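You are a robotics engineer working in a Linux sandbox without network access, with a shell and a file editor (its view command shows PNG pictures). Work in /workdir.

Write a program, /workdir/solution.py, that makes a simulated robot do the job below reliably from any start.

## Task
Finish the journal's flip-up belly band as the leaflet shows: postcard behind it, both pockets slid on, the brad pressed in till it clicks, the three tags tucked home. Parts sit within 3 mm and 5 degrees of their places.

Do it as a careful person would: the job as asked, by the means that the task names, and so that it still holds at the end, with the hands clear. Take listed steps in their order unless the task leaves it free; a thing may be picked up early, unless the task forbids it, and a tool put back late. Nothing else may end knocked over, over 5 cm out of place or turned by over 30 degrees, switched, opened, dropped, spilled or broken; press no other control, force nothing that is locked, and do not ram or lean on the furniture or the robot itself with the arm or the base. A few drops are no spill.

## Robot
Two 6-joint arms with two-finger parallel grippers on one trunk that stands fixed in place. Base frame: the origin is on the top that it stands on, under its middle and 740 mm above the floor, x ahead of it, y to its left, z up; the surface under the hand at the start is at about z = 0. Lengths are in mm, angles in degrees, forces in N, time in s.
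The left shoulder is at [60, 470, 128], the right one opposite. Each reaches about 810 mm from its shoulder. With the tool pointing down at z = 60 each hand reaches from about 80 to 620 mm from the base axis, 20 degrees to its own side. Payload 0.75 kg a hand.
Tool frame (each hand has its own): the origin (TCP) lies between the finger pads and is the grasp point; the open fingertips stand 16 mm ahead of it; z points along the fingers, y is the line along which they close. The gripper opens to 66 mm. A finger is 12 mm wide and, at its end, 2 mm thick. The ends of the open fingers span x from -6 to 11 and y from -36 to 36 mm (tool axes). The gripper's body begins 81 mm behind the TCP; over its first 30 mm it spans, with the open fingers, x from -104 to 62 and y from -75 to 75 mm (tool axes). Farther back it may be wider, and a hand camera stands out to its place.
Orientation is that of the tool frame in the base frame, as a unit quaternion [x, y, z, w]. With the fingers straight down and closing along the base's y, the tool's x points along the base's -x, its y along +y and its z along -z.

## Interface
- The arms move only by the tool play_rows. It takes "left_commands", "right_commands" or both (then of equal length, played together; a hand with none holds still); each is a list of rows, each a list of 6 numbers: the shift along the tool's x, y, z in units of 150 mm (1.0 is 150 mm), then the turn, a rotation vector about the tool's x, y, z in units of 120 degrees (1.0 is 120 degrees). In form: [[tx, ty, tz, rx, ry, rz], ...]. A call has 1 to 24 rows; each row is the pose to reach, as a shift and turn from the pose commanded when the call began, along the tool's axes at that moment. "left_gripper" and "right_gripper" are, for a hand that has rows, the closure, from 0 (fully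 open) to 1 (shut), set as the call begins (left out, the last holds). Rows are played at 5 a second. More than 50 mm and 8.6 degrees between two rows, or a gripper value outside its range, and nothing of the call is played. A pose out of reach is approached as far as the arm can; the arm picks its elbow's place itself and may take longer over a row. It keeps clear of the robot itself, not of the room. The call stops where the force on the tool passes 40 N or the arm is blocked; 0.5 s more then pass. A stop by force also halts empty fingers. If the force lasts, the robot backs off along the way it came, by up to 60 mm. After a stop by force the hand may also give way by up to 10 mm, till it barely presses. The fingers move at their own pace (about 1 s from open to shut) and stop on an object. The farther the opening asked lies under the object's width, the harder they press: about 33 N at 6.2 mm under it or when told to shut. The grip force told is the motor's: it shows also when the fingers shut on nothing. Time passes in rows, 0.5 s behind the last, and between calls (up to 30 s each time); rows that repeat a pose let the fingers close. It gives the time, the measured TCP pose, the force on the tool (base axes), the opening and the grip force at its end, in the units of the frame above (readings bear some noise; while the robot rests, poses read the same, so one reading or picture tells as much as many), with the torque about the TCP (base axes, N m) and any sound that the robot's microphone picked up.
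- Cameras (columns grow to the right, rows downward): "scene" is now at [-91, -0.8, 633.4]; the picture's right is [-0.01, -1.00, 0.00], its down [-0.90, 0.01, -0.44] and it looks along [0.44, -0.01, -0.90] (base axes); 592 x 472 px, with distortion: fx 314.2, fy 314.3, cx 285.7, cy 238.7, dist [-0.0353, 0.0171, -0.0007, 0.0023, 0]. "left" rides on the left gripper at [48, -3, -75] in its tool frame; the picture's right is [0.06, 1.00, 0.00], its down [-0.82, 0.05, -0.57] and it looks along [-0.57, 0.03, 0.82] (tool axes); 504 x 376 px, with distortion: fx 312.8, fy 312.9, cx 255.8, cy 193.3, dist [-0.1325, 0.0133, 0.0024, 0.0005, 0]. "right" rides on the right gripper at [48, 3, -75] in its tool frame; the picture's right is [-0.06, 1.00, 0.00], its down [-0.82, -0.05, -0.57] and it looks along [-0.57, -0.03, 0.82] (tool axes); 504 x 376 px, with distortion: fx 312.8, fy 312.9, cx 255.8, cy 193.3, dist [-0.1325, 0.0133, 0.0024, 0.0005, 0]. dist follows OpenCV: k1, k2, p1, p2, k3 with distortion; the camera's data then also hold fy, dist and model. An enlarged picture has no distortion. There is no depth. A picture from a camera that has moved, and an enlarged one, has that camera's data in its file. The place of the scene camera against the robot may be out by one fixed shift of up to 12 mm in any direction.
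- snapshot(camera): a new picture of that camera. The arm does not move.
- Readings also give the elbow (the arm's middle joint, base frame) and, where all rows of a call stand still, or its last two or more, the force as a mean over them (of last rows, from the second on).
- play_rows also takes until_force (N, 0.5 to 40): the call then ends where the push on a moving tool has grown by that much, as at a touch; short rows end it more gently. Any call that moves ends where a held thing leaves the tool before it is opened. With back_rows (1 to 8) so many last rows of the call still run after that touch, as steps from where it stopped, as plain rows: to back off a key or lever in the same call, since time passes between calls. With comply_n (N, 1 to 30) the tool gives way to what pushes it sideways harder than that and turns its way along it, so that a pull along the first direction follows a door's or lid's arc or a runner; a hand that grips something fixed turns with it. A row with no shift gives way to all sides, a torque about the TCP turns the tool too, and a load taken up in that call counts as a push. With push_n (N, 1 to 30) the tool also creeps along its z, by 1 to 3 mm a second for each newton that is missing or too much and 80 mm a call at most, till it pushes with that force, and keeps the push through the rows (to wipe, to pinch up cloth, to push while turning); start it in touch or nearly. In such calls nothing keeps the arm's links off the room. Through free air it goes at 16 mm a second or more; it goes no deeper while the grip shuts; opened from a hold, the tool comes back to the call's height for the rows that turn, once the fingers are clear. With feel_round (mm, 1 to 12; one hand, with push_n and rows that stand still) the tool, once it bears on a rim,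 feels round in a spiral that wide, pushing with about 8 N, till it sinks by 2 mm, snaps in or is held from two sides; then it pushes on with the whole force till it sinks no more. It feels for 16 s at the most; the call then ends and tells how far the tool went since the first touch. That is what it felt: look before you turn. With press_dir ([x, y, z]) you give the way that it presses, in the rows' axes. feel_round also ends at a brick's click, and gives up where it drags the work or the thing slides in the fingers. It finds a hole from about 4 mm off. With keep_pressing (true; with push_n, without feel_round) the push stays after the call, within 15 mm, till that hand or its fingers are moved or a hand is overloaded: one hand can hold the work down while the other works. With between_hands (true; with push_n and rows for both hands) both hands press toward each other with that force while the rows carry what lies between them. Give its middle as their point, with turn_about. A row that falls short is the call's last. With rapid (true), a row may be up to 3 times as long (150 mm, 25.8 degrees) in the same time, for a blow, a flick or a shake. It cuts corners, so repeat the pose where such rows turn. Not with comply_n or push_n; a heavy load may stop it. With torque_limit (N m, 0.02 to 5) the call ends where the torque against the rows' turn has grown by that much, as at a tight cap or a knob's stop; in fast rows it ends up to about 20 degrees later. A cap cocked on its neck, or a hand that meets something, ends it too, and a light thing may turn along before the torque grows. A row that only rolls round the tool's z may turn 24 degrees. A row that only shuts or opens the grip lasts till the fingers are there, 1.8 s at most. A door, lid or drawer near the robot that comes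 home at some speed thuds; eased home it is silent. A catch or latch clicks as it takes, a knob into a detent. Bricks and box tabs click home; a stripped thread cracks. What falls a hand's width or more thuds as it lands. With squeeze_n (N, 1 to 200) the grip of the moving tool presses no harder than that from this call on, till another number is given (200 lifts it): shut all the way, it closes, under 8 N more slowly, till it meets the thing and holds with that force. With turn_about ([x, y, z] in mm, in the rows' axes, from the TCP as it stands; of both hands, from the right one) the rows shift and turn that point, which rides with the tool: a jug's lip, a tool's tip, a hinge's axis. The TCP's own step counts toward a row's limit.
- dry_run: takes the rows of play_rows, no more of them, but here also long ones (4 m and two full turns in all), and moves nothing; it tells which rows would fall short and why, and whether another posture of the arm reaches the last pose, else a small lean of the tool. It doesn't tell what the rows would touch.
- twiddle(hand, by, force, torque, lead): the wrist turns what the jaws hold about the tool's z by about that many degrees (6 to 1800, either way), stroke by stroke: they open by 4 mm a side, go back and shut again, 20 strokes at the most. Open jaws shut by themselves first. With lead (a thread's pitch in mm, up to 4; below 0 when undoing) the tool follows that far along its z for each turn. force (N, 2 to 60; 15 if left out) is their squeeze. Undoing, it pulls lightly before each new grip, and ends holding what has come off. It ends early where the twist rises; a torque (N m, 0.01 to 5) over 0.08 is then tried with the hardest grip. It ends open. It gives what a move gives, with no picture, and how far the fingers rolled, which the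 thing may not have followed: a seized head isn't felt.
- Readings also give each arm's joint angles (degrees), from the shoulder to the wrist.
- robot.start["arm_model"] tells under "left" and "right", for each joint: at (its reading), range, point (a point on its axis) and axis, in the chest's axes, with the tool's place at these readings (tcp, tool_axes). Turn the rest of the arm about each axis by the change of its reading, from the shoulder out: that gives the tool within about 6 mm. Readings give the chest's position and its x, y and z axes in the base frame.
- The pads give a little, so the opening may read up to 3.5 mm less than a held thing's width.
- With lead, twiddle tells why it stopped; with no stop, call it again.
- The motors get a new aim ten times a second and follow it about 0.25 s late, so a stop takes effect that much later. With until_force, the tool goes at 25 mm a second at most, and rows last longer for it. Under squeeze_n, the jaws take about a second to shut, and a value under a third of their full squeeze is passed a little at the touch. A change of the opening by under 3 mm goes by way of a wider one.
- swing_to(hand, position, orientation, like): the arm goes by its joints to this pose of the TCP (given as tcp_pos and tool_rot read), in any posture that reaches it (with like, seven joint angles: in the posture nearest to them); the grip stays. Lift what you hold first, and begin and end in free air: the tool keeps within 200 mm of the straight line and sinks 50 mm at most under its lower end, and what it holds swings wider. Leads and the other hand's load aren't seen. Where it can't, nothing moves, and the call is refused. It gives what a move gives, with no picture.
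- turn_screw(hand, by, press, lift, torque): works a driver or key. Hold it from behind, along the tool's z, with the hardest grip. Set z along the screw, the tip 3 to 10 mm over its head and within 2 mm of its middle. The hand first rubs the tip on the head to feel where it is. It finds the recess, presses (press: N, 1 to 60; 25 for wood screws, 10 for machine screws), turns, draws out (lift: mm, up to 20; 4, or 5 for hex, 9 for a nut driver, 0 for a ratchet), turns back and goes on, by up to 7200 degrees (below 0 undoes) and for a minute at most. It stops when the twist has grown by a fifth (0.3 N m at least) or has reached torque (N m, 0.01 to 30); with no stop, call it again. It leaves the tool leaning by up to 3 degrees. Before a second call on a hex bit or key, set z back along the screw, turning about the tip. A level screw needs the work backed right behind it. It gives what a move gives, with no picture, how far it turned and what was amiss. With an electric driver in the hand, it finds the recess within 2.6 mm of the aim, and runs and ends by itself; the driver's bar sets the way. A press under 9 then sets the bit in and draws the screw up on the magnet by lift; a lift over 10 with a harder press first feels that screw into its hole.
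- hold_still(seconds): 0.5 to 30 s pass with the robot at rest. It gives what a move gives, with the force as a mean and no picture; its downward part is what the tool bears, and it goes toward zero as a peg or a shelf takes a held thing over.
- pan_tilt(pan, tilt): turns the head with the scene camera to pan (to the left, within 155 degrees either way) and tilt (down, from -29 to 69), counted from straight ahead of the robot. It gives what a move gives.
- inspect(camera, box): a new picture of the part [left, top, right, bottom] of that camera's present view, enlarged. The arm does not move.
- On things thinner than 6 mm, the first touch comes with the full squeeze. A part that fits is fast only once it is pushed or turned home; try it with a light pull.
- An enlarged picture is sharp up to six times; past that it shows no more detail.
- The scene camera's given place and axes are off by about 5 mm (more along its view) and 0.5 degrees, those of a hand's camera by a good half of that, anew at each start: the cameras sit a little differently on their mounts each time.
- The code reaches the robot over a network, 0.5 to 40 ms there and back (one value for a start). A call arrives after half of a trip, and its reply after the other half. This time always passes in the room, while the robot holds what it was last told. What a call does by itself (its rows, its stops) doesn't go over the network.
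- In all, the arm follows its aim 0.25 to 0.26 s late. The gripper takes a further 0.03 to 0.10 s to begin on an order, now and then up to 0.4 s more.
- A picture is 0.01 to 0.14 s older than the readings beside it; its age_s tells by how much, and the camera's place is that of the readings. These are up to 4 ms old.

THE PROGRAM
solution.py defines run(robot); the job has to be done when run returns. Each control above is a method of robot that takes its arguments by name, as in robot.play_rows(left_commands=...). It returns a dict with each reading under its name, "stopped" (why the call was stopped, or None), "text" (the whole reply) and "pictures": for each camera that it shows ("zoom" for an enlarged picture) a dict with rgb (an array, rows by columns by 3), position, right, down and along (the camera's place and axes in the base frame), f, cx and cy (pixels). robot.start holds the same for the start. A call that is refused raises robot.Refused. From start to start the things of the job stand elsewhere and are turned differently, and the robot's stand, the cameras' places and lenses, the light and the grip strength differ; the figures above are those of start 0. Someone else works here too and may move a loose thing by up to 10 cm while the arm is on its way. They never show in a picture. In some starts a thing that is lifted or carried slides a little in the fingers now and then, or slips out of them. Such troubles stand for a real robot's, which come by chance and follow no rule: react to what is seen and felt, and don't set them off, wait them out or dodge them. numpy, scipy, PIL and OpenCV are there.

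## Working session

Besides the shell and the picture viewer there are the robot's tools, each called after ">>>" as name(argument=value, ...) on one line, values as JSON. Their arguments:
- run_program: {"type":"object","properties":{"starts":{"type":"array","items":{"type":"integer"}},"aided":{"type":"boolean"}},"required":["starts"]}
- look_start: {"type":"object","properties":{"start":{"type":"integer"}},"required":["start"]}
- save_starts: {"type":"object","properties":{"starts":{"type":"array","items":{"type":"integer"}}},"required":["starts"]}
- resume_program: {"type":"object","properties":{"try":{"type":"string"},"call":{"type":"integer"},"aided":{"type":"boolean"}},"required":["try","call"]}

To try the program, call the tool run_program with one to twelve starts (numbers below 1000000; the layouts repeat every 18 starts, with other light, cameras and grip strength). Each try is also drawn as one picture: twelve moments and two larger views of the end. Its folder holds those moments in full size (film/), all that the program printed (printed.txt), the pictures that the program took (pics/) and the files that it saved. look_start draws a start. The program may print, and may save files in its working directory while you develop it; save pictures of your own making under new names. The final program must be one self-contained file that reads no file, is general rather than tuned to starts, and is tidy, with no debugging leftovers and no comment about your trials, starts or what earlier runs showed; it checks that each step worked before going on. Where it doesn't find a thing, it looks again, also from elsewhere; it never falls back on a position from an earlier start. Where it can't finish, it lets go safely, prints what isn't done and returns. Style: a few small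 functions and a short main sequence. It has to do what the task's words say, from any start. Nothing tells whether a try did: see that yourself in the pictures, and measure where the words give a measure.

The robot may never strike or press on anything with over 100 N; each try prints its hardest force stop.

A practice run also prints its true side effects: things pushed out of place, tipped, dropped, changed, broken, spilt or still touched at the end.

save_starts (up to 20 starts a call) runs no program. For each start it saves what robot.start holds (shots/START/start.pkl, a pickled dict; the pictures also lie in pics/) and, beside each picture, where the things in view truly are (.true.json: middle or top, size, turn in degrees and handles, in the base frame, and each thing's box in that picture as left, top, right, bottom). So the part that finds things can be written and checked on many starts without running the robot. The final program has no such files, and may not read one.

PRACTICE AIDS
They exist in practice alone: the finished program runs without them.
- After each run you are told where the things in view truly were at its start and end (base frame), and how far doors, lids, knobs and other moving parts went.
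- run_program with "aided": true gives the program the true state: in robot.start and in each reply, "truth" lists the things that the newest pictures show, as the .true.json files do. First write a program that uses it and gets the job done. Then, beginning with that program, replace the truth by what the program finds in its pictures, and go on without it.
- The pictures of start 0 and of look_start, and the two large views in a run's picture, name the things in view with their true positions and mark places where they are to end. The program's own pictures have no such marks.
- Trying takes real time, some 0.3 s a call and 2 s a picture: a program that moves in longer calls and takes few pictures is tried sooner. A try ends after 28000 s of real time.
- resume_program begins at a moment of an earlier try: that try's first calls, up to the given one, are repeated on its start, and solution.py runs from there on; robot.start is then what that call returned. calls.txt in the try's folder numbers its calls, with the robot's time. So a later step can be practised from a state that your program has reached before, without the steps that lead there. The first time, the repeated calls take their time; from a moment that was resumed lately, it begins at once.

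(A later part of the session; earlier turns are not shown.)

```bash
cd /workdir; cat src/e_task.py
```

```text
# ---------------------------------------------------------------- the job's measures

def on_band(v, lift=0):
    """A pocket's pose on the band, the band being lifted by so many degrees."""
    return at(60, 106, 27.5, roll=-lift) @ at(0, v - 106, -2.9)


# The parts in the leaflet's order: what each goes on or into, and its place there.
# The journal's frame has x across the pages and y up them; a pocket's has x towards its mouth.
PAGE, MOUTH, TUCKED = 22, -140.5, at(14, 0, 5.8)
HOMES = {
    'postcard': ('journal', at(60, 5, PAGE)),
    'rose pocket': ('journal', on_band(50)),
    'blue pocket': ('journal', on_band(-40)),
    'brad': ('journal', at(60, -94, 32.3)),
    'kraft tag': ('rose pocket', TUCKED),
    'striped tag': ('blue pocket', TUCKED),
    'dotted tag': ('green pocket', TUCKED),
    'green pocket': ('journal', GREEN_POCKET),
}
ON_BAND = ('rose pocket', 'blue pocket')
LEANS = 0, -10, -20, -30
LEAFLET = np.c_[box(400, 900, -90, 900), [PAGE] * 4]  # the part of the table that it may stand on or hide
ROUGHLY, LEVEL, FLAT = spread(4, 4, 1, 2), spread(2, 0.25, 0.2, 1.5), spread(2, 2, 0.03, 2)
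PARKED = {'left': at(190, 400, 250, yaw=-30), 'right': at(190, -430, 250, yaw=30)}


class Desk:
    """The robot and what it knows of the things."""

    def __init__(self, robot):
        self.robot, self.scene = robot, Camera(robot, 'scene')
        self.sounds = []                            # those of the brad's catch, as it takes or lets go
        self.left, self.right = Arm(robot, 'left', self.sounds), Arm(robot, 'right', self.sounds)
        self.outlook = None                         # the scene camera's place
        self.where = {}                             # poses as last seen
        self.laid = {'green pocket': GREEN_POCKET}  # poses of started parts, on what they go on or into
        self.hold = None                            # the part that is in a hand
        self.tried = collections.defaultdict(list)  # grasps that were tried on a part since it was last held
        self.folded = False

    def has_clicked(self):
        return bool(self.sounds) and self.sounds[-1] != 'pop'

    def follow_journal(self):
        for name, (base, _) in [('green pocket', HOMES['green pocket']), *HOMES.items()]:
            if name in self.laid:
                self.where[name] = self.where[base] @ self.laid[name]

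    def seat(self, name):
        """The pose to steer a part by. A pocket slides along the band, so its tag must lead it back to its place."""
        base = HOMES[name][0]
        astray = (inv(self.where[base]) @ self.where['journal'] @ HOMES[base][1])[1, 3] if base in ON_BAND else 0
        lead = astray + np.sign(astray) if abs(astray) > 1.1 else astray / 2  # a tag has 1 mm of play each way
        return self.where[base] @ at(0, np.clip(lead, -6, 6))

    def misplacement(self, name):
        """How far a started part is off its place, and so its pocket if it has one (mm; 1.5 degrees count as 1)."""
        base, place = HOMES[name]
        offs = [inv(place) @ self.laid[name]]
        if base in ON_BAND:
            pocket_off = inv(HOMES[base][1]) @ self.laid[base]
            offs += [pocket_off, inv(place) @ pocket_off @ self.laid[name]]
        return max(max(norm(off[:2, 3]), abs(yaw_of(off)) / 1.5) for off in offs)

    def covers(self, name, T):
        """What may hide some of the postcard or of a tag that lies at T."""
        base, place = HOMES.get(name, (None, None))
        if not name.endswith(('card', 'tag')) or base not in ('journal', *self.laid):
            return []
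        off = inv(self.where[base] @ place) @ T
        x, y, z = off[:3, 3]
        if abs(x) > (80 if name == 'postcard' else 46) or abs(y) > 15 or z > 12 or abs(yaw_of(off)) > 25:
            return []
        if name != 'postcard':
            return [apply(self.where[base], LID)]
        above = [body(SHAPES[other], self.where[other]) for other in self.laid if other not in (name, 'green pocket')]
        return above + [body(BAND, self.where['journal'])] if self.folded else []


# ---------------------------------------------------------------- finding things

def look_for(desk, name, camera, place, doubt=spread(5, 0.5, 0.3, 3)):
    """Seek a thing about its last place, then on its own side, then all over the table; None if it isn't there."""
    shape, height, best = SHAPES[name], 15 if name in HOMES else 0, (None, 0.55)
    areas = [(at(270, 70 if name == 'journal' else -200, height), 170, 180), (at(270, -20, height), 380, 180)]
    if name in desk.where:
        areas.insert(0, (at(*desk.where[name][:2, 3], height, yaw_of(desk.where[name])), 110, 24))
    for middle, reach, turn in areas:
        wide = camera.picture(place, middle[:3, 3], reach * 0.8 + norm(shape[:, :2], axis=1).max())
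        for _ in range(3):
            T, _ = search(wide, shape, middle, reach, turn)
            close = camera.picture(place, body(shape, T), 30).without(*desk.covers(name, T))
            found = locate(close, shape, T) if name in HOMES else refit_thick(close, shape, T, doubt)
            best = max(best, found, key=lambda x: x[1])
            if best[1] > 0.72:
                return best[0]
            wide = wide.without(0.8 * body(shape, T) + 0.2 * T[:3, 3])
        if best[1] > 0.66:
            break
    return best[0]


def survey(desk, name):
    """Find a thing with the scene camera or, failing that, with a hand's camera from high up."""
    T = look_for(desk, name, desk.scene, desk.outlook)
    for arm in (desk.right, desk.left):
        if T is None:
            arm.hop(at(250, -300 * arm.sign, 200, 80 * arm.sign))
            T = look_for(desk, name, arm.camera, arm.hand @ arm.eye, ROUGHLY)
            park(arm)
    if T is None:
        raise Trouble(f'the {name} is not to be seen')
    desk.where[name] = T
    return T


def observe(desk, arm, name, hiding=(), doubt=spread(2, 2, 1, 2), near=None, shape=None):
    """Measure a thing with a hand's camera, looking round about if it is not quite where it was."""
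    shape, T = SHAPES[name] if shape is None else shape, desk.where[name]
    if name == 'brad':  # one view tells little of its tilt and distance
        doubt = spread(4, 3, 0.3, 0.3)
    if name == 'green pocket':  # or of this one's, which lies level on the page
        T, doubt = at(*T[:2, 3], GREEN_POCKET[2, 3], yaw_of(T)), spread(3, 0.05, 0.03, 1.5)
    hiding, reach = [*hiding, *desk.covers(name, T)], 1.5 * doubt[0, 0] ** 0.5
    picture = arm.picture(body(shape, T) if near is None else near, 4 * reach).without(*hiding)
    found, support = refit(picture, shape, T, doubt, reach, enough=0.78 if name == 'journal' else 0.6)
    is_loose = name not in ('journal', 'brad', *desk.laid)
    if support < (0.68 if is_loose else 0.5):
        picture = arm.picture(body(shape, T), 50).without(*hiding)
        T = spot(picture, BRASS, T, 25) if shape is brad else search(picture, shape, T, 50, 12)[0]
        T, better = locate(picture, shape, T) if is_loose else refit(picture, shape, T, 4 * doubt, 6)
        found, support = (T, better) if better > max(0.6, support + 0.08) else (found, support)
    if support < 0.4:
        raise Trouble(f'the {name} is not where it was')
    desk.where[name] = on_sight_line(picture, found, desk.where[name]) if name == 'brad' else found
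    return desk.where[name]


def gauge(desk, name):
    """Measure a started part on the journal, from the scene camera's view of both; None if it doesn't show there."""
    park(desk.left)
    park(desk.right)
    J, (base, place) = survey(desk, 'journal'), HOMES[name]
    desk.follow_journal()
    off = inv(place) @ desk.laid[name]
    T = J @ place @ at(*off[:2, 3], 0, yaw_of(off))
    picture = desk.scene.picture(desk.outlook, body(SHAPES[name], T), 20).without(*desk.covers(name, T))
    T, support = refit(picture, SHAPES[name], T, spread(3, 0.05, 0.05, 2), 5, enough=0.6)
    if support > 0.4:
        desk.laid[name] = inv(J) @ T
        desk.follow_journal()
        return desk.laid[name]
    return None


def is_over_journal(desk, points, margin=0):
    return (abs(apply(inv(desk.where['journal']), points)[..., :2]) < 120 + margin).all(-1)


def is_clear(desk, hand):
    """Whether the gripper's body is above all that lies on the table and keeps off the trunk and the wall."""
    corners = apply(hand, GRIPPER)
    return ((corners[:, 2] > np.where(is_over_journal(desk, corners, 15), 45, 31)).all()
            and norm(corners[:, :2], axis=1).min() > 55 and corners[:, 0].max() < max(hand[0, 3] + 5, 500))


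def fit_brad(pictures, spots):
    """The brad's pose, however it lies, and its support, from pictures and the spot where it shows in each."""
    best = None, 0
    for tilt, yaw in [(0, 0), (180, 0), *itertools.product((30, 57, 90, 135), range(0, 360, 45))]:
        turned, middles, centred = at(yaw=yaw, pitch=tilt), spots, [copy.copy(picture) for picture in pictures]
        for reach in (6, 4, 2):
            middles = [fit([picture], brad, pose(point, turned[:3, :3]), spread(4, 4, 8, 8), reach)[0][:3, 3]
                       for picture, point in zip(pictures, meeting(pictures, middles)[1])]
            for view, picture, middle in zip(centred, pictures, middles):
                view.camera = pose(-middle) @ picture.camera
            turned, support = fit(centred, brad, pose(R=turned[:3, :3]), spread(2, 2, 15, 15), 2)
        support += 0.08 * (tilt == 0)  # upright, its pin may be out of sight in a hole
        best = max(best, (pose(meeting(pictures, middles)[0]) @ turned, support), key=lambda found: found[1])
    return best


def study_brad(desk, T, buttons):
    """Fit the brad to two low views of a spot, from the hand on that side."""
    arm, other = (desk.right, desk.left) if T[1, 3] < 70 else (desk.left, desk.right)
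    park(other)
    hands = {(turn, lean): at(*T[:2, 3], 55, arm.bearing(T) + turn) @ at(-35, pitch=lean)
             for lean in (-35, -50) for turn in range(-60, 61, 15)}
    views, pictures, spots = [view for view, H in hands.items() if is_clear(desk, H) and arm.reaches(H)], [], []
    if not is_over_journal(desk, T[:3, 3], -8):  # the journal hides what lies close beside it
        views = [view for view in views
                 if not is_over_journal(desk, (3 * T + hands[view] @ arm.eye)[:3, 3] / 4, -5)] or views
    if not views:
        return None, 0
    first = min(views, key=lambda view: view[0])
    for view in first, max(views, key=lambda view: (view[0], view != first)):
        with contextlib.suppress(Trouble):
            arm.hop(hands[view])
        spots.append(spot(arm.picture(T[:3, 3], 50).without(*buttons), BRASS, T, 26)[:3, 3])
        pictures.append(arm.picture(spots[-1], 22).without(*buttons))
    return fit_brad(pictures, spots)


def find_brad(desk):
    """Study the most brass-coloured spots in turn, other than the buttons and the leaflet's pictures;
    first where it was last, then about the journal and the board, then all over the table."""
    for name in ('board', 'dotted tag'):
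        survey(desk, name)
    hiding = [body(SHAPES[name][-20:], T) for name, T in desk.where.items() if name.endswith(('card', 'tag'))]
    buttons, areas = list(hiding), [(250, -140, 220), (250, -170, 380), (250, -140, 220), (250, 50, 380)]
    if 'brad' in desk.where:
        areas.insert(0, (*desk.where.pop('brad')[:2, 3], 15))
    best = None, 0.52
    for x, y, reach in areas:
        table = at(x, y, 17)
        picture = desk.scene.picture(desk.outlook, apply(table, rings((1.1 * reach, 0))), 0)
        T = spot(picture.without(*hiding, LEAFLET), BRASS, table, reach)
        best = max(best, study_brad(desk, T, buttons), key=lambda found: found[1])
        if best[1] > 0.68:
            break
        hiding.append(apply(T, rings((14, 0))))
        park(desk.left)
        park(desk.right)
    if best[0] is None:
        raise Trouble('the brad is not to be seen')
    return best[0]


def free_stand(desk):
    """The postcard's stand, at the board's near end."""
    board = at(*desk.where['board'][:2, 3], 15, yaw_of(desk.where['board']))
    return min((board @ at(yaw=yaw) @ at(-30, -82) for yaw in (0, 180)), key=lambda T: T[0, 3])


def band_is_down(desk):
    J = desk.where['journal']
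    picture = desk.scene.picture(desk.outlook, body(BAND, J), 15)
    desk.folded = bool(fit([picture], BAND, J, spread(1.5, 0.3, 0.1, 0.7), 3)[1] > 0.5)
    return desk.folded


def band_angle(desk):
    """How far the band stands open (degrees), by its free end; 0 if that doesn't show above the page."""
    end, angles = BAND[BAND[:, 1] < -85], np.arange(64, 130, 1.5)
    poses = [desk.where['journal'] @ on_band(0, angle) @ inv(on_band(0)) for angle in angles]
    picture = desk.scene.picture(desk.outlook, np.vstack([body(end, T) for T in poses]), 10)
    supports = [fit([picture], end, T, spread(3, 3, 0.1, 0.7), 4)[1] for T in poses]
    return angles[np.argmax(supports)] if max(supports) > 0.55 else 0


# ---------------------------------------------------------------- getting ready

def calibrate_eye(arm):
    """Find where the camera sits on the hand, and how it is rolled, from the open fingertips."""
    tips, hand, best = fingertips(33), arm.hand, (None, 0.8)
    pictures = [arm.camera.picture(hand @ arm.eye, apply(hand, (0, y, 3)), 16) for y in (-33, 33)]
    view, doubt = (hand @ arm.eye)[:3, 2], spread(3, 3, 0.01, 0.01)
    doubt[3:, 3:] += np.radians(0.5) ** 2 * np.outer(view, view)
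    for depth in (0, 6, -6, 12, -12):
        T, _ = fit(pictures, tips, pose(depth * view) @ hand, doubt, 6)
        best = max(best, fit(pictures, tips, T, doubt, 1.5), key=lambda found: found[1])
    if best[0] is None:
        raise Trouble(f'the {arm.side} camera does not show the fingertips')
    arm.eye = inv(best[0]) @ hand @ arm.eye


def sight_journal(desk, arm):
    """The hand's true pose, from a view of the whole journal; the hand may lean some degrees off."""
    J, hand, shape = desk.where['journal'], arm.hand, SHAPES['journal']
    picture, best = arm.picture(body(shape, J), 60), (0, None)
    for lean in [(0, 0)] + [(4 * np.cos(a), 4 * np.sin(a)) for a in np.arange(6) * np.pi / 3]:
        guess = moved(hand, np.radians([0, 0, 0, *lean, 0]))
        picture.camera = guess @ arm.eye
        T, _ = search(picture, shape, J, 45, 8)
        T, _ = fit([picture], shape, T, spread(8, 10, 4, 3), 12)
        T, support = fit([picture], shape, T, spread(3, 5, 2, 2), 2)
        best = max(best, (support, J @ inv(T) @ guess), key=lambda x: x[0])
        if support > 0.75:
            break
    return best[1] if best[0] > 0.6 and distance(hand, best[1]) < 35 else None


def calibrate(desk, arm):
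    """Find the errors of an arm's joint readings, from views of the journal."""
    sights, J = [], desk.where['journal']
    arm.offset, arm.shift = np.zeros(6), np.zeros(3)
    for u, v, z, yaw, pitch in [(60, -70, 150, 45, 0), (90, -30, 110, 90, -15), (60, -100, 90, 0, 0)]:
        goal = J @ at(arm.sign * u, v, z, 90 + arm.sign * yaw, pitch)
        if arm.angles(goal) is None or goal[0, 3] < 100:
            continue
        arm.move(goal)
        arm.glide(goal, within=2, patience=3)
        if not sights:
            calibrate_eye(arm)
        true = sight_journal(desk, arm)
        if true is None:
            continue
        sights.append((arm.q, true))

        def misses(x):
            off = [twist(pose(x[6:]) @ arm.chain(q + x[:6])[0] @ TIP, T) for q, T in sights]
            return np.r_[(off / np.repeat([0.6, 0.003], 3)).ravel(),
                         x / np.r_[np.radians([0.7, 0.6, 0.7, 2.3, 2, 2.6]), 8, 8, 3]]
        x = least_squares(misses, np.zeros(9), loss='soft_l1').x
        arm.offset, arm.shift = x[:6], x[6:]
    park(arm)
    if norm((survey(desk, 'journal') - J)[:2, 3]) > 4:
        raise Trouble('the journal has been moved')
    if not sights:
        raise Trouble(f'the {arm.side} camera does not show the journal')


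def swing_away(arm):
    """Take a hand out of the way by the joints, shoulder first, so that it rises over the standing band."""
    arm.play(np.linspace(arm.q - np.radians([0, 12, 0, 0, 0, 0]), arm.angles(PARKED[arm.side]), 24))
    arm.move(PARKED[arm.side])


def park(arm):
    """Take a hand out of the way, straight if it can."""
    if distance(arm.hand, PARKED[arm.side]) > 40:
        try:
            if arm.hand[2, 3] < 70:
                arm.move(raised(arm.hand, 75 - arm.hand[2, 3]))
            arm.move(PARKED[arm.side])
        except Trouble:
            swing_away(arm)


def get_ready(desk):
    """Take both hands out of the way and level the scene camera on the journal."""
    for arm in (desk.left, desk.right):
        swing_away(arm)
    desk.robot.pan_tilt(pan=0, tilt=58)
    desk.outlook = camera_place(desk.robot.snapshot(camera='scene')['pictures']['scene'])
    J = look_for(desk, 'journal', desk.scene, desk.outlook, spread(5, 15, 1, 3))
    if J is None:
        raise Trouble('the journal is not to be seen')
    desk.where['journal'] = at(*J[:2, 3], 0, yaw_of(J))
    desk.outlook = desk.where['journal'] @ inv(J) @ desk.outlook
    desk.follow_journal()
    for name in set(SHAPES) - {'journal', 'green pocket', 'brad'}:
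        T = look_for(desk, name, desk.scene, desk.outlook)
        if T is not None:
            desk.where[name] = T


def lead_on_trunk(J, lean):
    """How far ahead of the trunk the wrist is as a hand with this lean threads a pocket on the journal at J."""
    return apply(J @ on_band(MOUTH - 10) @ at(yaw=90, pitch=lean), WRIST)[0]


def is_handy(desk, J):
    """Whether the right hand reaches all along the band of a journal at J, and gets between it and the trunk."""
    return apply(J, (60, -100, 0))[1] < 75 and any(
        lead_on_trunk(J, lean) > 90 and desk.right.reaches(J @ at(55, 55, 52, 90, lean)) for lean in LEANS[:3])


def push_journal(desk, heading, way):
    """Push the journal by the middle of an edge with the left hand's shut fingers, leaning away from the trunk."""
    arm, J = desk.left, desk.where['journal']
    start, end = (at(*apply(J @ at(yaw=heading), (x, 0, 12)), -118, -33) for x in (-140, way - 122))
    arm.grip(0)
    arm.hop(raised(start, 30), 100)
    picture = desk.scene.picture(desk.outlook, body(SHAPES['journal'], J), 10)
    if fit([picture], SHAPES['journal'], J, spread(1, 0.1, 0.1, 0.5), 2)[1] > 0.25:  # it is still there
        arm.move(start)
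        arm.move(end, stride=4)
        arm.move(pose((start - end)[:3, 3] / 5) @ arm.hand)
    park(arm)
    arm.grip(66)


def make_room(desk):
    """Ease the journal to the right or away from the trunk, as little as will make it handy."""
    for _ in range(6):
        J, pushes = survey(desk, 'journal'), sorted(itertools.product(range(0, 130, 5), repeat=2), key=norm)
        u, v = next((push for push in pushes if is_handy(desk, J @ at(*push))), (0, 0))
        if u == v == 0:
            return
        push_journal(desk, 0 if u > v else 90, max(u, v) + 6)
    raise Trouble('the journal is out of reach')


# ---------------------------------------------------------------- holding a part

class Hold:
    """A part in a hand; grasp is the pose on it that the hand was meant to take."""

    def __init__(self, desk, arm, name, grasp):
        self.desk, self.arm, self.name, self.origin = desk, arm, name, desk.where[name]
        x, _, z = (inv(arm.hand) @ self.origin @ grasp)[:3, 3]
        self.inhand = at(x, 0, z) @ inv(grasp)

    @property
    def pose(self):
        return self.arm.hand @ self.inhand

    def hand_for(self, goal):
        return goal @ inv(self.inhand)

    def body(self):
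        return body(SHAPES[self.name], self.pose)

    def check(self):
        """Measure how the part sits in the fingers."""
        if self.arm.opening < 1 or self.arm.grasp < 4:
            raise Trouble(f'the {self.name} is not in the fingers')
        covers = self.desk.covers(self.name, self.pose)
        picture = self.arm.picture(self.body(), 8).without(*covers)
        doubt = spread(1.5, 0.3, 0.05, 2) if covers else spread(1.5, 1.5, 2, 2)
        if self.name == 'brad':  # it can only turn between the pads, and that shows only from its side
            eye, axis = apply(inv(self.inhand), self.arm.eye[:3, 3]), self.arm.hand[:3, 1]
            doubt[3:, 3:] *= 1e-4
            doubt[3:, 3:] += np.radians(2) ** 2 * np.outer(axis, axis) * (norm(eye[:2]) > 0.6 * abs(eye[2]))
        T, support = refit(picture, SHAPES[self.name], self.pose, doubt, 3, enough=0.6)
        if support < 0.4:
            raise Trouble(f'the {self.name} sits badly in the fingers')
        self.inhand = inv(self.arm.hand) @ (on_sight_line(picture, T, self.pose) if self.name == 'brad' else T)

    def sight(self, **view):
        """Measure the part in the fingers, then what it goes on or into; returns the pose of that."""
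        self.check()
        base, hiding = HOMES[self.name][0], self.body()
        if self.name == 'postcard' and self.pose[2, 3] < PAGE + 12:  # this low it hides too much of the journal
            return self.desk.where[base]
        view['doubt'] = FLAT  # too few of the journal's edges show past the hand to tell its tilt
        if base != 'journal':
            P = self.desk.where[base]
            view = dict(doubt=LEVEL, near=apply(P, LID * (1.5, 1.5, 1)))
            hiding = apply(P, np.maximum(apply(inv(P), hiding), (22, -np.inf, -np.inf)))
        return observe(self.desk, self.arm, base, [hiding], **view)

    def lift(self):
        """Take the part up; a tag that may be caught in its pocket is drawn out first."""
        if self.name.endswith('tag') and self.desk.covers(self.name, self.pose):
            P = self.desk.where[HOMES[self.name][0]]
            self.arm.move(pose(P[:3, 0] * (64 - (inv(P) @ self.pose)[0, 3])) @ self.arm.hand, stride=5)
        self.arm.lean(raised(self.arm.hand, 12), stride=4.1)
        self.arm.move(raised(self.arm.hand, 12))
        self.check()

    def carry(self, goal):
        """Carry the part just over what lies on its way, so that it would neither fall nor roll far."""
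        points, hand = body(SHAPES[self.name], goal), self.hand_for(goal)
        others = np.vstack([body(SHAPES[name], T) for name, T in self.desk.where.items() if name != self.name])
        gaps = norm(others[:, None, :2] - np.linspace(self.pose[:2, 3], goal[:2, 3], 40), axis=2).min(1)
        top = others[gaps < norm(points - goal[:3, 3], axis=1).max() + 10, 2].max(initial=31)
        self.arm.hop(hand, hand[2, 3] + top + 9 - points[:, 2].min(), 8 if self.name == 'brad' else 18)

    def release(self):
        self.desk.where[self.name], self.desk.hold = self.pose, None
        self.arm.grip(min(self.arm.opening + 14, 66))
        self.arm.move(raised(self.arm.hand, 25), stride=6)
        self.arm.grip(66)

    def set_down(self, goal):
        self.carry(raised(goal, 10))
        self.check()
        self.arm.glide(self.hand_for(raised(goal, 4)), within=1)
        self.arm.lean(self.hand_for(raised(goal, 0.5)))
        self.release()


def opening_for(name):
    return 66 if name in ON_BAND else 28


def crowding(desk, name, hand):
    """How far the fingers, open for a part, would reach into the table or another thing (mm); 0 if they have room."""
    if any(distance(hand, other, 40) < 10 for other in desk.tried[name]):
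        return np.inf
    profile = (6.5, 0, 0), (6.5, 4, 0), (10, 8, 10), (13, 13, 20), (16, 17, 32)
    tips = apply(hand, mirrored([(side * x, opening_for(name) / 2 + y, z) for x, y, z in profile for side in (-1, 1)]))
    depths = [0, -tips[:, 2].min()]
    for other in set(desk.where) - {name, 'brad', 'green pocket'}:
        shape, points = SHAPES[other], apply(inv(desk.where[other]), tips)
        for top in set(shape[:, 2]):
            corners = shape[shape[:, 2] == top, :2]
            low, high = points[:, :2] - corners.min(0) + 3, np.r_[corners.max(0) + 3, top - 2.5] - points
            depths.append(np.c_[low, high].min(1).max())
    return max(depths)


def look_at(desk, arm, name, grasp):
    """Hold the open hand over a part and measure it."""
    desk.tried[name].append(desk.where[name] @ grasp)
    arm.hop(desk.where[name] @ grasp @ at(z=50))
    return observe(desk, arm, name, doubt=ROUGHLY)


def take(desk, arm, name, grasp):
    """Close the hand on a part that it has looked at."""
    arm.move(desk.where[name] @ grasp @ at(z=18))
    goal = observe(desk, arm, name, doubt=FLAT if name in desk.laid else spread(2, 2, 1, 2)) @ grasp
    arm.grip(opening_for(name))
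    arm.glide(goal @ at(z=10), within=1.2)
    arm.glide(goal @ at(z=3), within=0.8)
    arm.lean(goal, patience=2)
    if (inv(goal) @ arm.hand)[2, 3] > 3:
        raise Trouble(f'the fingers do not get down to the {name}')
    desk.tried[name].clear()
    desk.hold = Hold(desk, arm, name, grasp)
    arm.grip(0, 200 if name == 'brad' else 12 if name in ON_BAND else 15)
    return desk.hold
```

```bash
cd /workdir; cat src/f_steps.py
```

```text
# ---------------------------------------------------------------- the band

def swing_band(desk, first, last):
    """Sweep the shut fingers round the band's hinge, from one angle to another."""
    arm, J = desk.right, desk.where['journal']
    arcs = [[at(*apply(J @ on_band(v, angle), (-8, 0, 3)), heading, -55) for angle in np.linspace(first, last, 7)]
            for heading in (90, 80, 70) for v in (-4, 28)]
    arc, aside = max(arcs, key=lambda arc: sum(map(arm.reaches, arc))), pose(J[:3, 0] * 70)
    arm.grip(0)
    arm.hop(aside @ arc[0], 150)
    for goal in arc:
        arm.move(goal, stride=8)
    arm.move(raised(aside @ arm.hand, 20))
    arm.grip(66)
    park(arm)


def fold_band(desk):
    """Tip the band over from behind; from lower down if it has fallen back."""
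    for first in (120, 172):
        if band_is_down(desk):
            return
        angle = band_angle(desk)
        swing_band(desk, max(first, angle + 19) if angle < 120 else 172, 48)
        survey(desk, 'journal')
    if not band_is_down(desk):
        raise Trouble('the band has not folded down')


# ---------------------------------------------------------------- the postcard, the pockets and the tags

def grip_for(desk, name):
    """The arm for a part, and its hand's pose on it, leaning as little as the reach allows (None if too far)."""
    arm, (base, place) = desk.left if name == 'dotted tag' else desk.right, HOMES[name]
    grasp = {'postcard': at(-42, 0, 5.5, 180), 'pocket': at(0, 0, 1.8, 90),
             'tag': at(28, 0, 5.5, 90 * arm.sign)}[name.split()[-1]]
    for lean in (-15, -22, -30) if name == 'postcard' else LEANS:
        if name in ON_BAND and name not in desk.laid and lead_on_trunk(desk.where['journal'], lean) < 82:
            break
        if arm.reaches(*(raised(T @ grasp @ at(pitch=lean), 25) for T in (desk.where[name], desk.where[base] @ place))):
            return arm, grasp @ at(pitch=lean)
    return arm, None


def bring_over(desk, name):
    """Move a pocket or a tag that is out of reach or hemmed in to the postcard's empty stand."""
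    survey(desk, 'board')
    goal = free_stand(desk) @ (at(-22, -10, yaw=135) if name == 'dotted tag' else at())
    if name.endswith('tag'):
        grasps = [at(28, 0, 5.5, yaw) for yaw in (-90, 90, 180, 0, 135, -135, 45, -45)]
    else:
        grasps = [at(x, 0, 6, yaw) for x in (-4, 8, -18) for yaw in (180, 0)] + [at(0, y, 3, 90) for y in (-17, 17)]
    for arm, lean, grasp in itertools.product((desk.right, desk.left), (0, -20, 20, 35), grasps):
        grasp = grasp @ at(pitch=lean)
        hand = desk.where[name] @ grasp
        if (arm.reaches(raised(hand, 25), raised(goal @ grasp, 25)) and tilt_of(hand) < 35
                and not crowding(desk, name, hand)):
            look_at(desk, arm, name, grasp)
            hold = take(desk, arm, name, grasp)
            hold.lift()
            hold.set_down(goal)
            return park(arm)


def lay_postcard(hold):
    """Lay the postcard on the page; if the band is down already, beside it, to go under it."""
    place = HOMES['postcard'][1] @ at(-72 * hold.desk.folded)
    hold.carry(raised(hold.desk.where['journal'] @ place, 20))
    hold.arm.glide(hold.hand_for(raised(hold.sight() @ place, 4)), within=1)


def thread_pocket(hold):
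    """Hold a pocket's channel before the band's tip and feel it on, from a little high to a little low."""
    desk, arm = hold.desk, hold.arm
    hold.carry(raised(desk.where['journal'] @ on_band(MOUTH - 10), 14))
    for _ in range(3):
        arm.glide(hold.hand_for(raised(hold.sight() @ on_band(MOUTH - 8), 1.5)), within=1)
        corner = apply(desk.where['journal'] @ at(z=PAGE), box(0, 120, -120, -30) @ np.eye(2, 3))
        J = hold.sight(near=corner, shape=np.vstack([SHAPES['journal'], BAND]))
        arm.glide(hold.hand_for(raised(J @ on_band(MOUTH - 2), 1.2)), within=0.7)
        for height in np.linspace(1.2, -1.8, 7):
            arm.lean(hold.hand_for(raised(J @ on_band(MOUTH + 5), height)), stride=20)
            if (inv(J) @ hold.pose)[1, 3] > MOUTH + 3:
                break
        if (inv(hold.sight()) @ hold.pose)[1, 3] > MOUTH + 2:
            return arm.lean(hold.hand_for(J @ on_band(MOUTH + 20, 0.3)))
    raise Trouble(f'the {hold.name} does not go onto the band')


def start_tag(hold):
    """Rest a tag's nose on its pocket's lip and push it into the slot."""
    def nose_at(P, x, height):
        return hold.hand_for(P @ at(x, 0, 5.8 + height, pitch=-2) @ at(38))
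    arm = hold.arm
    hold.carry(nose_at(hold.desk.where[HOMES[hold.name][0]], 27, 16) @ hold.inhand)
    for press in (1, 2, 0):
        arm.glide(nose_at(hold.sight(), 26, 5), within=1)
        P = hold.sight()
        arm.glide(nose_at(P, 24.5, 2.5), within=0.7)
        for x in (24, 20, 16, 12):
            arm.lean(nose_at(P, x, -press))
        P = hold.sight()
        if apply(inv(P) @ hold.pose, (-38, 0, 0))[0] < 16:
            return
        arm.lean(nose_at(P, 25, 1))
    raise Trouble(f'the {hold.name} does not go into its pocket')


def is_started(name, T, slack):
    """Whether a part with this pose, on what it goes on or into, only has to slide to its place."""
    off = inv(HOMES[name][1]) @ T
    x, y, z = off[:3, 3]
    inside = {'postcard': -75 < x < 12 and abs(y) < 12, 'pocket': abs(x) < 4 and T[1, 3] > MOUTH + 6,
              'tag': -6 < x < 40 and abs(y) < 5}[name.split()[-1]]
    return inside and abs(z) < slack and abs(yaw_of(off)) < 15 and tilt_of(off) < 6


def slide_home(hold):
    """Slide a started part to its place in stages, measuring it after each."""
    desk, name, (base, place) = hold.desk, hold.name, HOMES[hold.name]
    desk.laid[name], seen = inv(desk.where[base]) @ hold.pose, []
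    for stage in range(10):
        if base == 'journal' and desk.misplacement(name) < 10:  # from here little of the journal shows
            hold.check()
        else:
            hold.sight()
        B = desk.where[base]
        desk.laid[name], seen = inv(B) @ hold.pose, seen + [B]
        if distance(B, seen[max(stage - 1, 0)], 100) > (15 if base == 'journal' else 8):
            raise Trouble(f'the {name} drags the {base} along')
        if abs((inv(place) @ desk.laid[name])[0, 3]) < 8:
            B = desk.seat(name)
        x, y, z = apply(inv(B @ place), hold.pose[:3, 3])
        if norm((x, y, z / 2.5)) < 0.7 + 0.1 * stage:
            break
        if name.endswith('pocket'):
            short = min(y + 40, 0)
            goal = on_band(place[1, 3] + short, 2 if short < 0 else 0.3)
        else:
            short = np.sign(x) * max(abs(x) - 14, 0)
            goal = place @ at(short, 0, 0.5 + np.clip(z / 2, 0, 1.2))  # pressed down, it would drag the journal
        if abs(short) > 0:
            hold.arm.move(hold.hand_for(B @ goal), stride=5)
        else:
            hold.arm.glide(hold.hand_for(B @ goal), within=0.6, patience=4, learn=0.15)
            if norm((x, y, z / 2.5)) < 1.2 + 0.2 * stage:
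                break
    desk.laid[name] = inv(desk.where[base]) @ hold.pose
    hold.release()


def look_home(desk, arm, name, grasp):
    """Hold the open hand over a part's place and measure what it goes on or into."""
    base, place = HOMES[name]
    arm.hop(desk.where[base] @ place @ grasp @ at(z=50))
    observe(desk, arm, 'journal', doubt=4 * FLAT)
    desk.follow_journal()
    if base in ON_BAND:
        observe(desk, arm, base, doubt=LEVEL)


def examine(desk, arm, name, grasp):
    """Measure a part and its place, and note whether it is started there; the open hand stays over the part."""
    base = HOMES[name][0]
    anchor = base if name.endswith('tag') else name
    gauged = gauge(desk, anchor) if anchor in desk.laid and anchor != 'green pocket' else None
    if name.endswith('tag') or norm((desk.where[name] - desk.where['journal'])[:2, 3]) < 170:
        look_home(desk, arm, name, grasp)
    slack = 2.2 if desk.laid.pop(name, None) is None else 3.3
    T = look_at(desk, arm, name, grasp)
    if name == 'dotted tag' and desk.covers(name, T):
        observe(desk, arm, base, near=apply(desk.where[base], LID * (1.5, 1.5, 1)))
    if gauged is not None:  # this tells best where the journal lies under the hand
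        shift = (desk.where[anchor] - desk.where['journal'] @ gauged)[:2, 3]
        desk.where['journal'] = at(*shift * (norm(shift) < 8)) @ desk.where['journal']
    if base in ON_BAND:
        desk.laid[base] = inv(desk.where['journal']) @ desk.where[base]
    T = inv(desk.where[base]) @ T
    if is_started(name, T, slack):
        desk.laid[name] = at(*T[:3, 3], yaw_of(T))
        desk.where[name] = desk.where[base] @ desk.laid[name]


def place_part(desk, name):
    """Get a flat part to its place from wherever it is now, till the cameras find it there."""
    if name not in desk.laid:
        T = survey(desk, name)
        grasp = grip_for(desk, name)[1]
        if name == 'postcard':
            if not band_is_down(desk) and band_angle(desk) < 85:  # it leans into the hand's way
                swing_band(desk, 40, 88)
        elif not desk.covers(name, T) and (grasp is None or crowding(desk, name, T @ grasp)):
            bring_over(desk, name)
    for tolerance in (2, 2, 2.4, 2.8) if name in desk.laid else (1.5, 1.7, 2, 2.4, 2.8):
        arm, grasp = grip_for(desk, name)
        if grasp is None:
            raise Trouble(f'the {name} is out of reach')
        examine(desk, arm, name, grasp)
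        if name in desk.laid and desk.misplacement(name) < tolerance:
            return
        hold = take(desk, arm, name, grasp)
        if name not in desk.laid:
            hold.lift()
            {'postcard': lay_postcard, 'pocket': thread_pocket, 'tag': start_tag}[name.split()[-1]](hold)
        slide_home(hold)
    raise Trouble(f'the {name} does not stay in its place')


# ---------------------------------------------------------------- the brad

def ways_to_take(desk, T):
    """Each way to take the brad at T: the arm, the brad's pose spun to suit, and the hand's pose on it.
    The fingers close across its head or, if it lies on its side, also from end to end."""
    headward = yaw_of(T @ at(pitch=-90))
    headings = (45, 0, 90, -45, 135, -90) if abs(T[2, 2]) > 0.9 else (headward, headward + 180)
    ways = []
    for lean, heading in itertools.product((-20, 0, 20, -35, 32, -45, -48, -51), headings):
        B = spun(T, heading)
        slant = np.radians(lean) - np.arctan2(*(at(yaw=-heading) @ B)[[0, 2], 2])
        ways.append((B, at(-2 * np.sin(slant), 0, 0.3 + 2 * np.sin(slant) ** 2, pitch=np.degrees(slant))))
    for lean, yaw in itertools.product((0, -20, 20, -35), (90, -90)) if abs(T[2, 2]) < 0.2 else ():
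        ways.append((spun(T, headward), at(2, 0, -3.5, pitch=-90) @ at(yaw=yaw, pitch=lean)))
    ways = [(arm, B, grasp) for arm in (desk.right, desk.left) for B, grasp in ways
            if is_clear(desk, B @ grasp) and arm.reaches(B @ grasp, B @ grasp @ at(z=50))]
    depths = [crowding(desk, 'brad', B @ grasp) for _, B, grasp in ways]
    return [way for way, depth in zip(ways, depths) if depth <= 1.3 * min(depths)]


def plan_for_brad(desk, T):
    """A way to take the brad, and its goal: the band's hole if the hand can right it in one go,
    or else the postcard's stand, where it is to lie as near to its side as the hand can turn it."""
    ways, hole = ways_to_take(desk, T), desk.where['journal'] @ HOMES['brad'][1]
    choices = [[hole @ at(yaw=yaw) for yaw in (135, 45, 90, 180, 0)]]
    for tilt in (90, 100, 135, 180):
        rest = raised(free_stand(desk), -body(brad, at(pitch=tilt))[:, 2].min())
        choices.append([rest @ at(yaw=yaw, pitch=tilt) @ at(yaw=spin) for yaw in (45, -90, 90, 0) for spin in (0, 180)])
    for goals in choices:
        for (arm, B, grasp), goal in itertools.product(ways, goals):
            hand = goal @ grasp
            if tilt_of(hand) < 53 and is_clear(desk, hand) and arm.reaches(hand, raised(hand, 30)):
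                return arm, B, grasp, goal
    raise Trouble('the brad is out of reach')


def pick_up_brad(desk):
    """Take the brad so that it can go into the band's hole; returns the hold and its pose there."""
    for _ in range(4):
        arm, desk.where['brad'], grasp, goal = plan_for_brad(desk, find_brad(desk))
        park(desk.left if arm is desk.right else desk.right)
        look_at(desk, arm, 'brad', grasp)
        hold = take(desk, arm, 'brad', grasp)
        hold.lift()
        if tilt_of(goal) < 45:
            return hold, goal
        hold.set_down(goal)
        park(arm)
    raise Trouble('the brad cannot be turned upright')


def feel_for_hole(hold, place):
    """Lower the brad at a place on the journal, and press if its pin goes in; returns whether it did."""
    arm = hold.arm
    arm.glide(hold.hand_for(hold.sight() @ place @ at(z=15)), within=1)
    hole = hold.sight() @ place
    arm.glide(hold.hand_for(raised(hole, 12)))
    for height in range(9, -10, -2):
        arm.lean(hold.hand_for(raised(hole, height)), stride=20)
        above = (hold.pose - hole)[2, 3]
        if hold.desk.has_clicked() or above > height + 5.5:
            break
    return hold.desk.has_clicked() or above < 6


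def press_on_head(desk, arm):
    """Press the brad, which stands in the hole below the hand, with the shut fingertips."""
    hole = observe(desk, arm, 'journal', doubt=FLAT) @ HOMES['brad'][1]
    desk.where['brad'] = spun(hole, yaw_of(arm.hand))
    if distance(observe(desk, arm, 'brad'), hole) < 4:
        top = pose(hole[:3, 3] + (0, 0, 7), arm.hand[:3, :3]) @ at(4 * np.sign(arm.hand[2, 0]))
        arm.grip(0)
        arm.glide(raised(top, 5))
        for depth in range(0, 9, 2):
            if not desk.has_clicked():
                arm.lean(raised(top, -depth), stride=20)
        arm.move(raised(arm.hand, 20))


def press_brad(desk):
    """Take the brad by its head, find the band's hole with its pin and press till it clicks."""
    if desk.laid.pop('brad', None) is None or not desk.has_clicked():
        hold, goal = pick_up_brad(desk)
        place = inv(desk.where['journal']) @ goal
        hold.carry(raised(goal, 22))
        desk.sounds.clear()
        if not any(feel_for_hole(hold, place @ at(*off)) for off in [(0, 0), *circle(0, 0, 1.3, 4), (3, 0), (-3, 0)]):
            raise Trouble("the brad does not find the band's hole")
        hold.release()
        if not desk.has_clicked():
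            press_on_head(desk, hold.arm)
    if not desk.has_clicked():
        raise Trouble('the brad has not clicked in')
    desk.laid['brad'] = HOMES['brad'][1]


# ---------------------------------------------------------------- the whole job

def clear_hands(desk):
    """Leave a started part where it is and put any other back, then open and park both hands."""
    hold = desk.hold
    if hold is not None:
        try:
            hold.check()
            if hold.name not in desk.laid:
                hold.arm.move(raised(hold.arm.hand, 15))
                hold.set_down(hold.origin)
        except Trouble:
            desk.laid.pop(hold.name, None)
    if desk.hold is not None:
        hold.release()
    for arm in (desk.left, desk.right):
        if arm.opening < 60:
            arm.grip(66)
        park(arm)


def attempt(desk, step, *arguments):
    """Do a step; if it goes wrong, clear the hands and do it again from what is to be seen then."""
    mishaps = Trouble, desk.robot.Refused, ValueError, LookupError, cv2.error
    for _ in range(6):
        try:
            step(desk, *arguments)
            clear_hands(desk)
            return True
        except mishaps as trouble:
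            print(trouble)
            with contextlib.suppress(*mishaps):
                clear_hands(desk)
    return False


def finish(desk, name):
    clear_hands(desk)
    make_room(desk)
    desk.follow_journal()
    if name == 'band':
        fold_band(desk)
    elif name == 'brad':
        press_brad(desk)
    else:
        place_part(desk, name)


# The leaflet's order. A part that comes up again is looked at, and set right if later work has shifted it.
STEPS = ['postcard', 'band', 'rose pocket', 'blue pocket', 'postcard', 'rose pocket', 'brad',
         'kraft tag', 'striped tag', 'dotted tag', 'postcard', 'kraft tag', 'striped tag', 'brad']


def run(robot):
    desk, done = Desk(robot), {}
    if attempt(desk, get_ready) and all(attempt(desk, calibrate, arm) for arm in (desk.left, desk.right)):
        for name in STEPS:
            is_new = name not in done
            done[name] = attempt(desk, finish, name)
            if is_new and not done[name]:
                break
    missing = [name for name in dict.fromkeys(STEPS) if not done.get(name)]
    print('Not done: ' + ', '.join(missing) if missing else 'The belly band is finished.')
```

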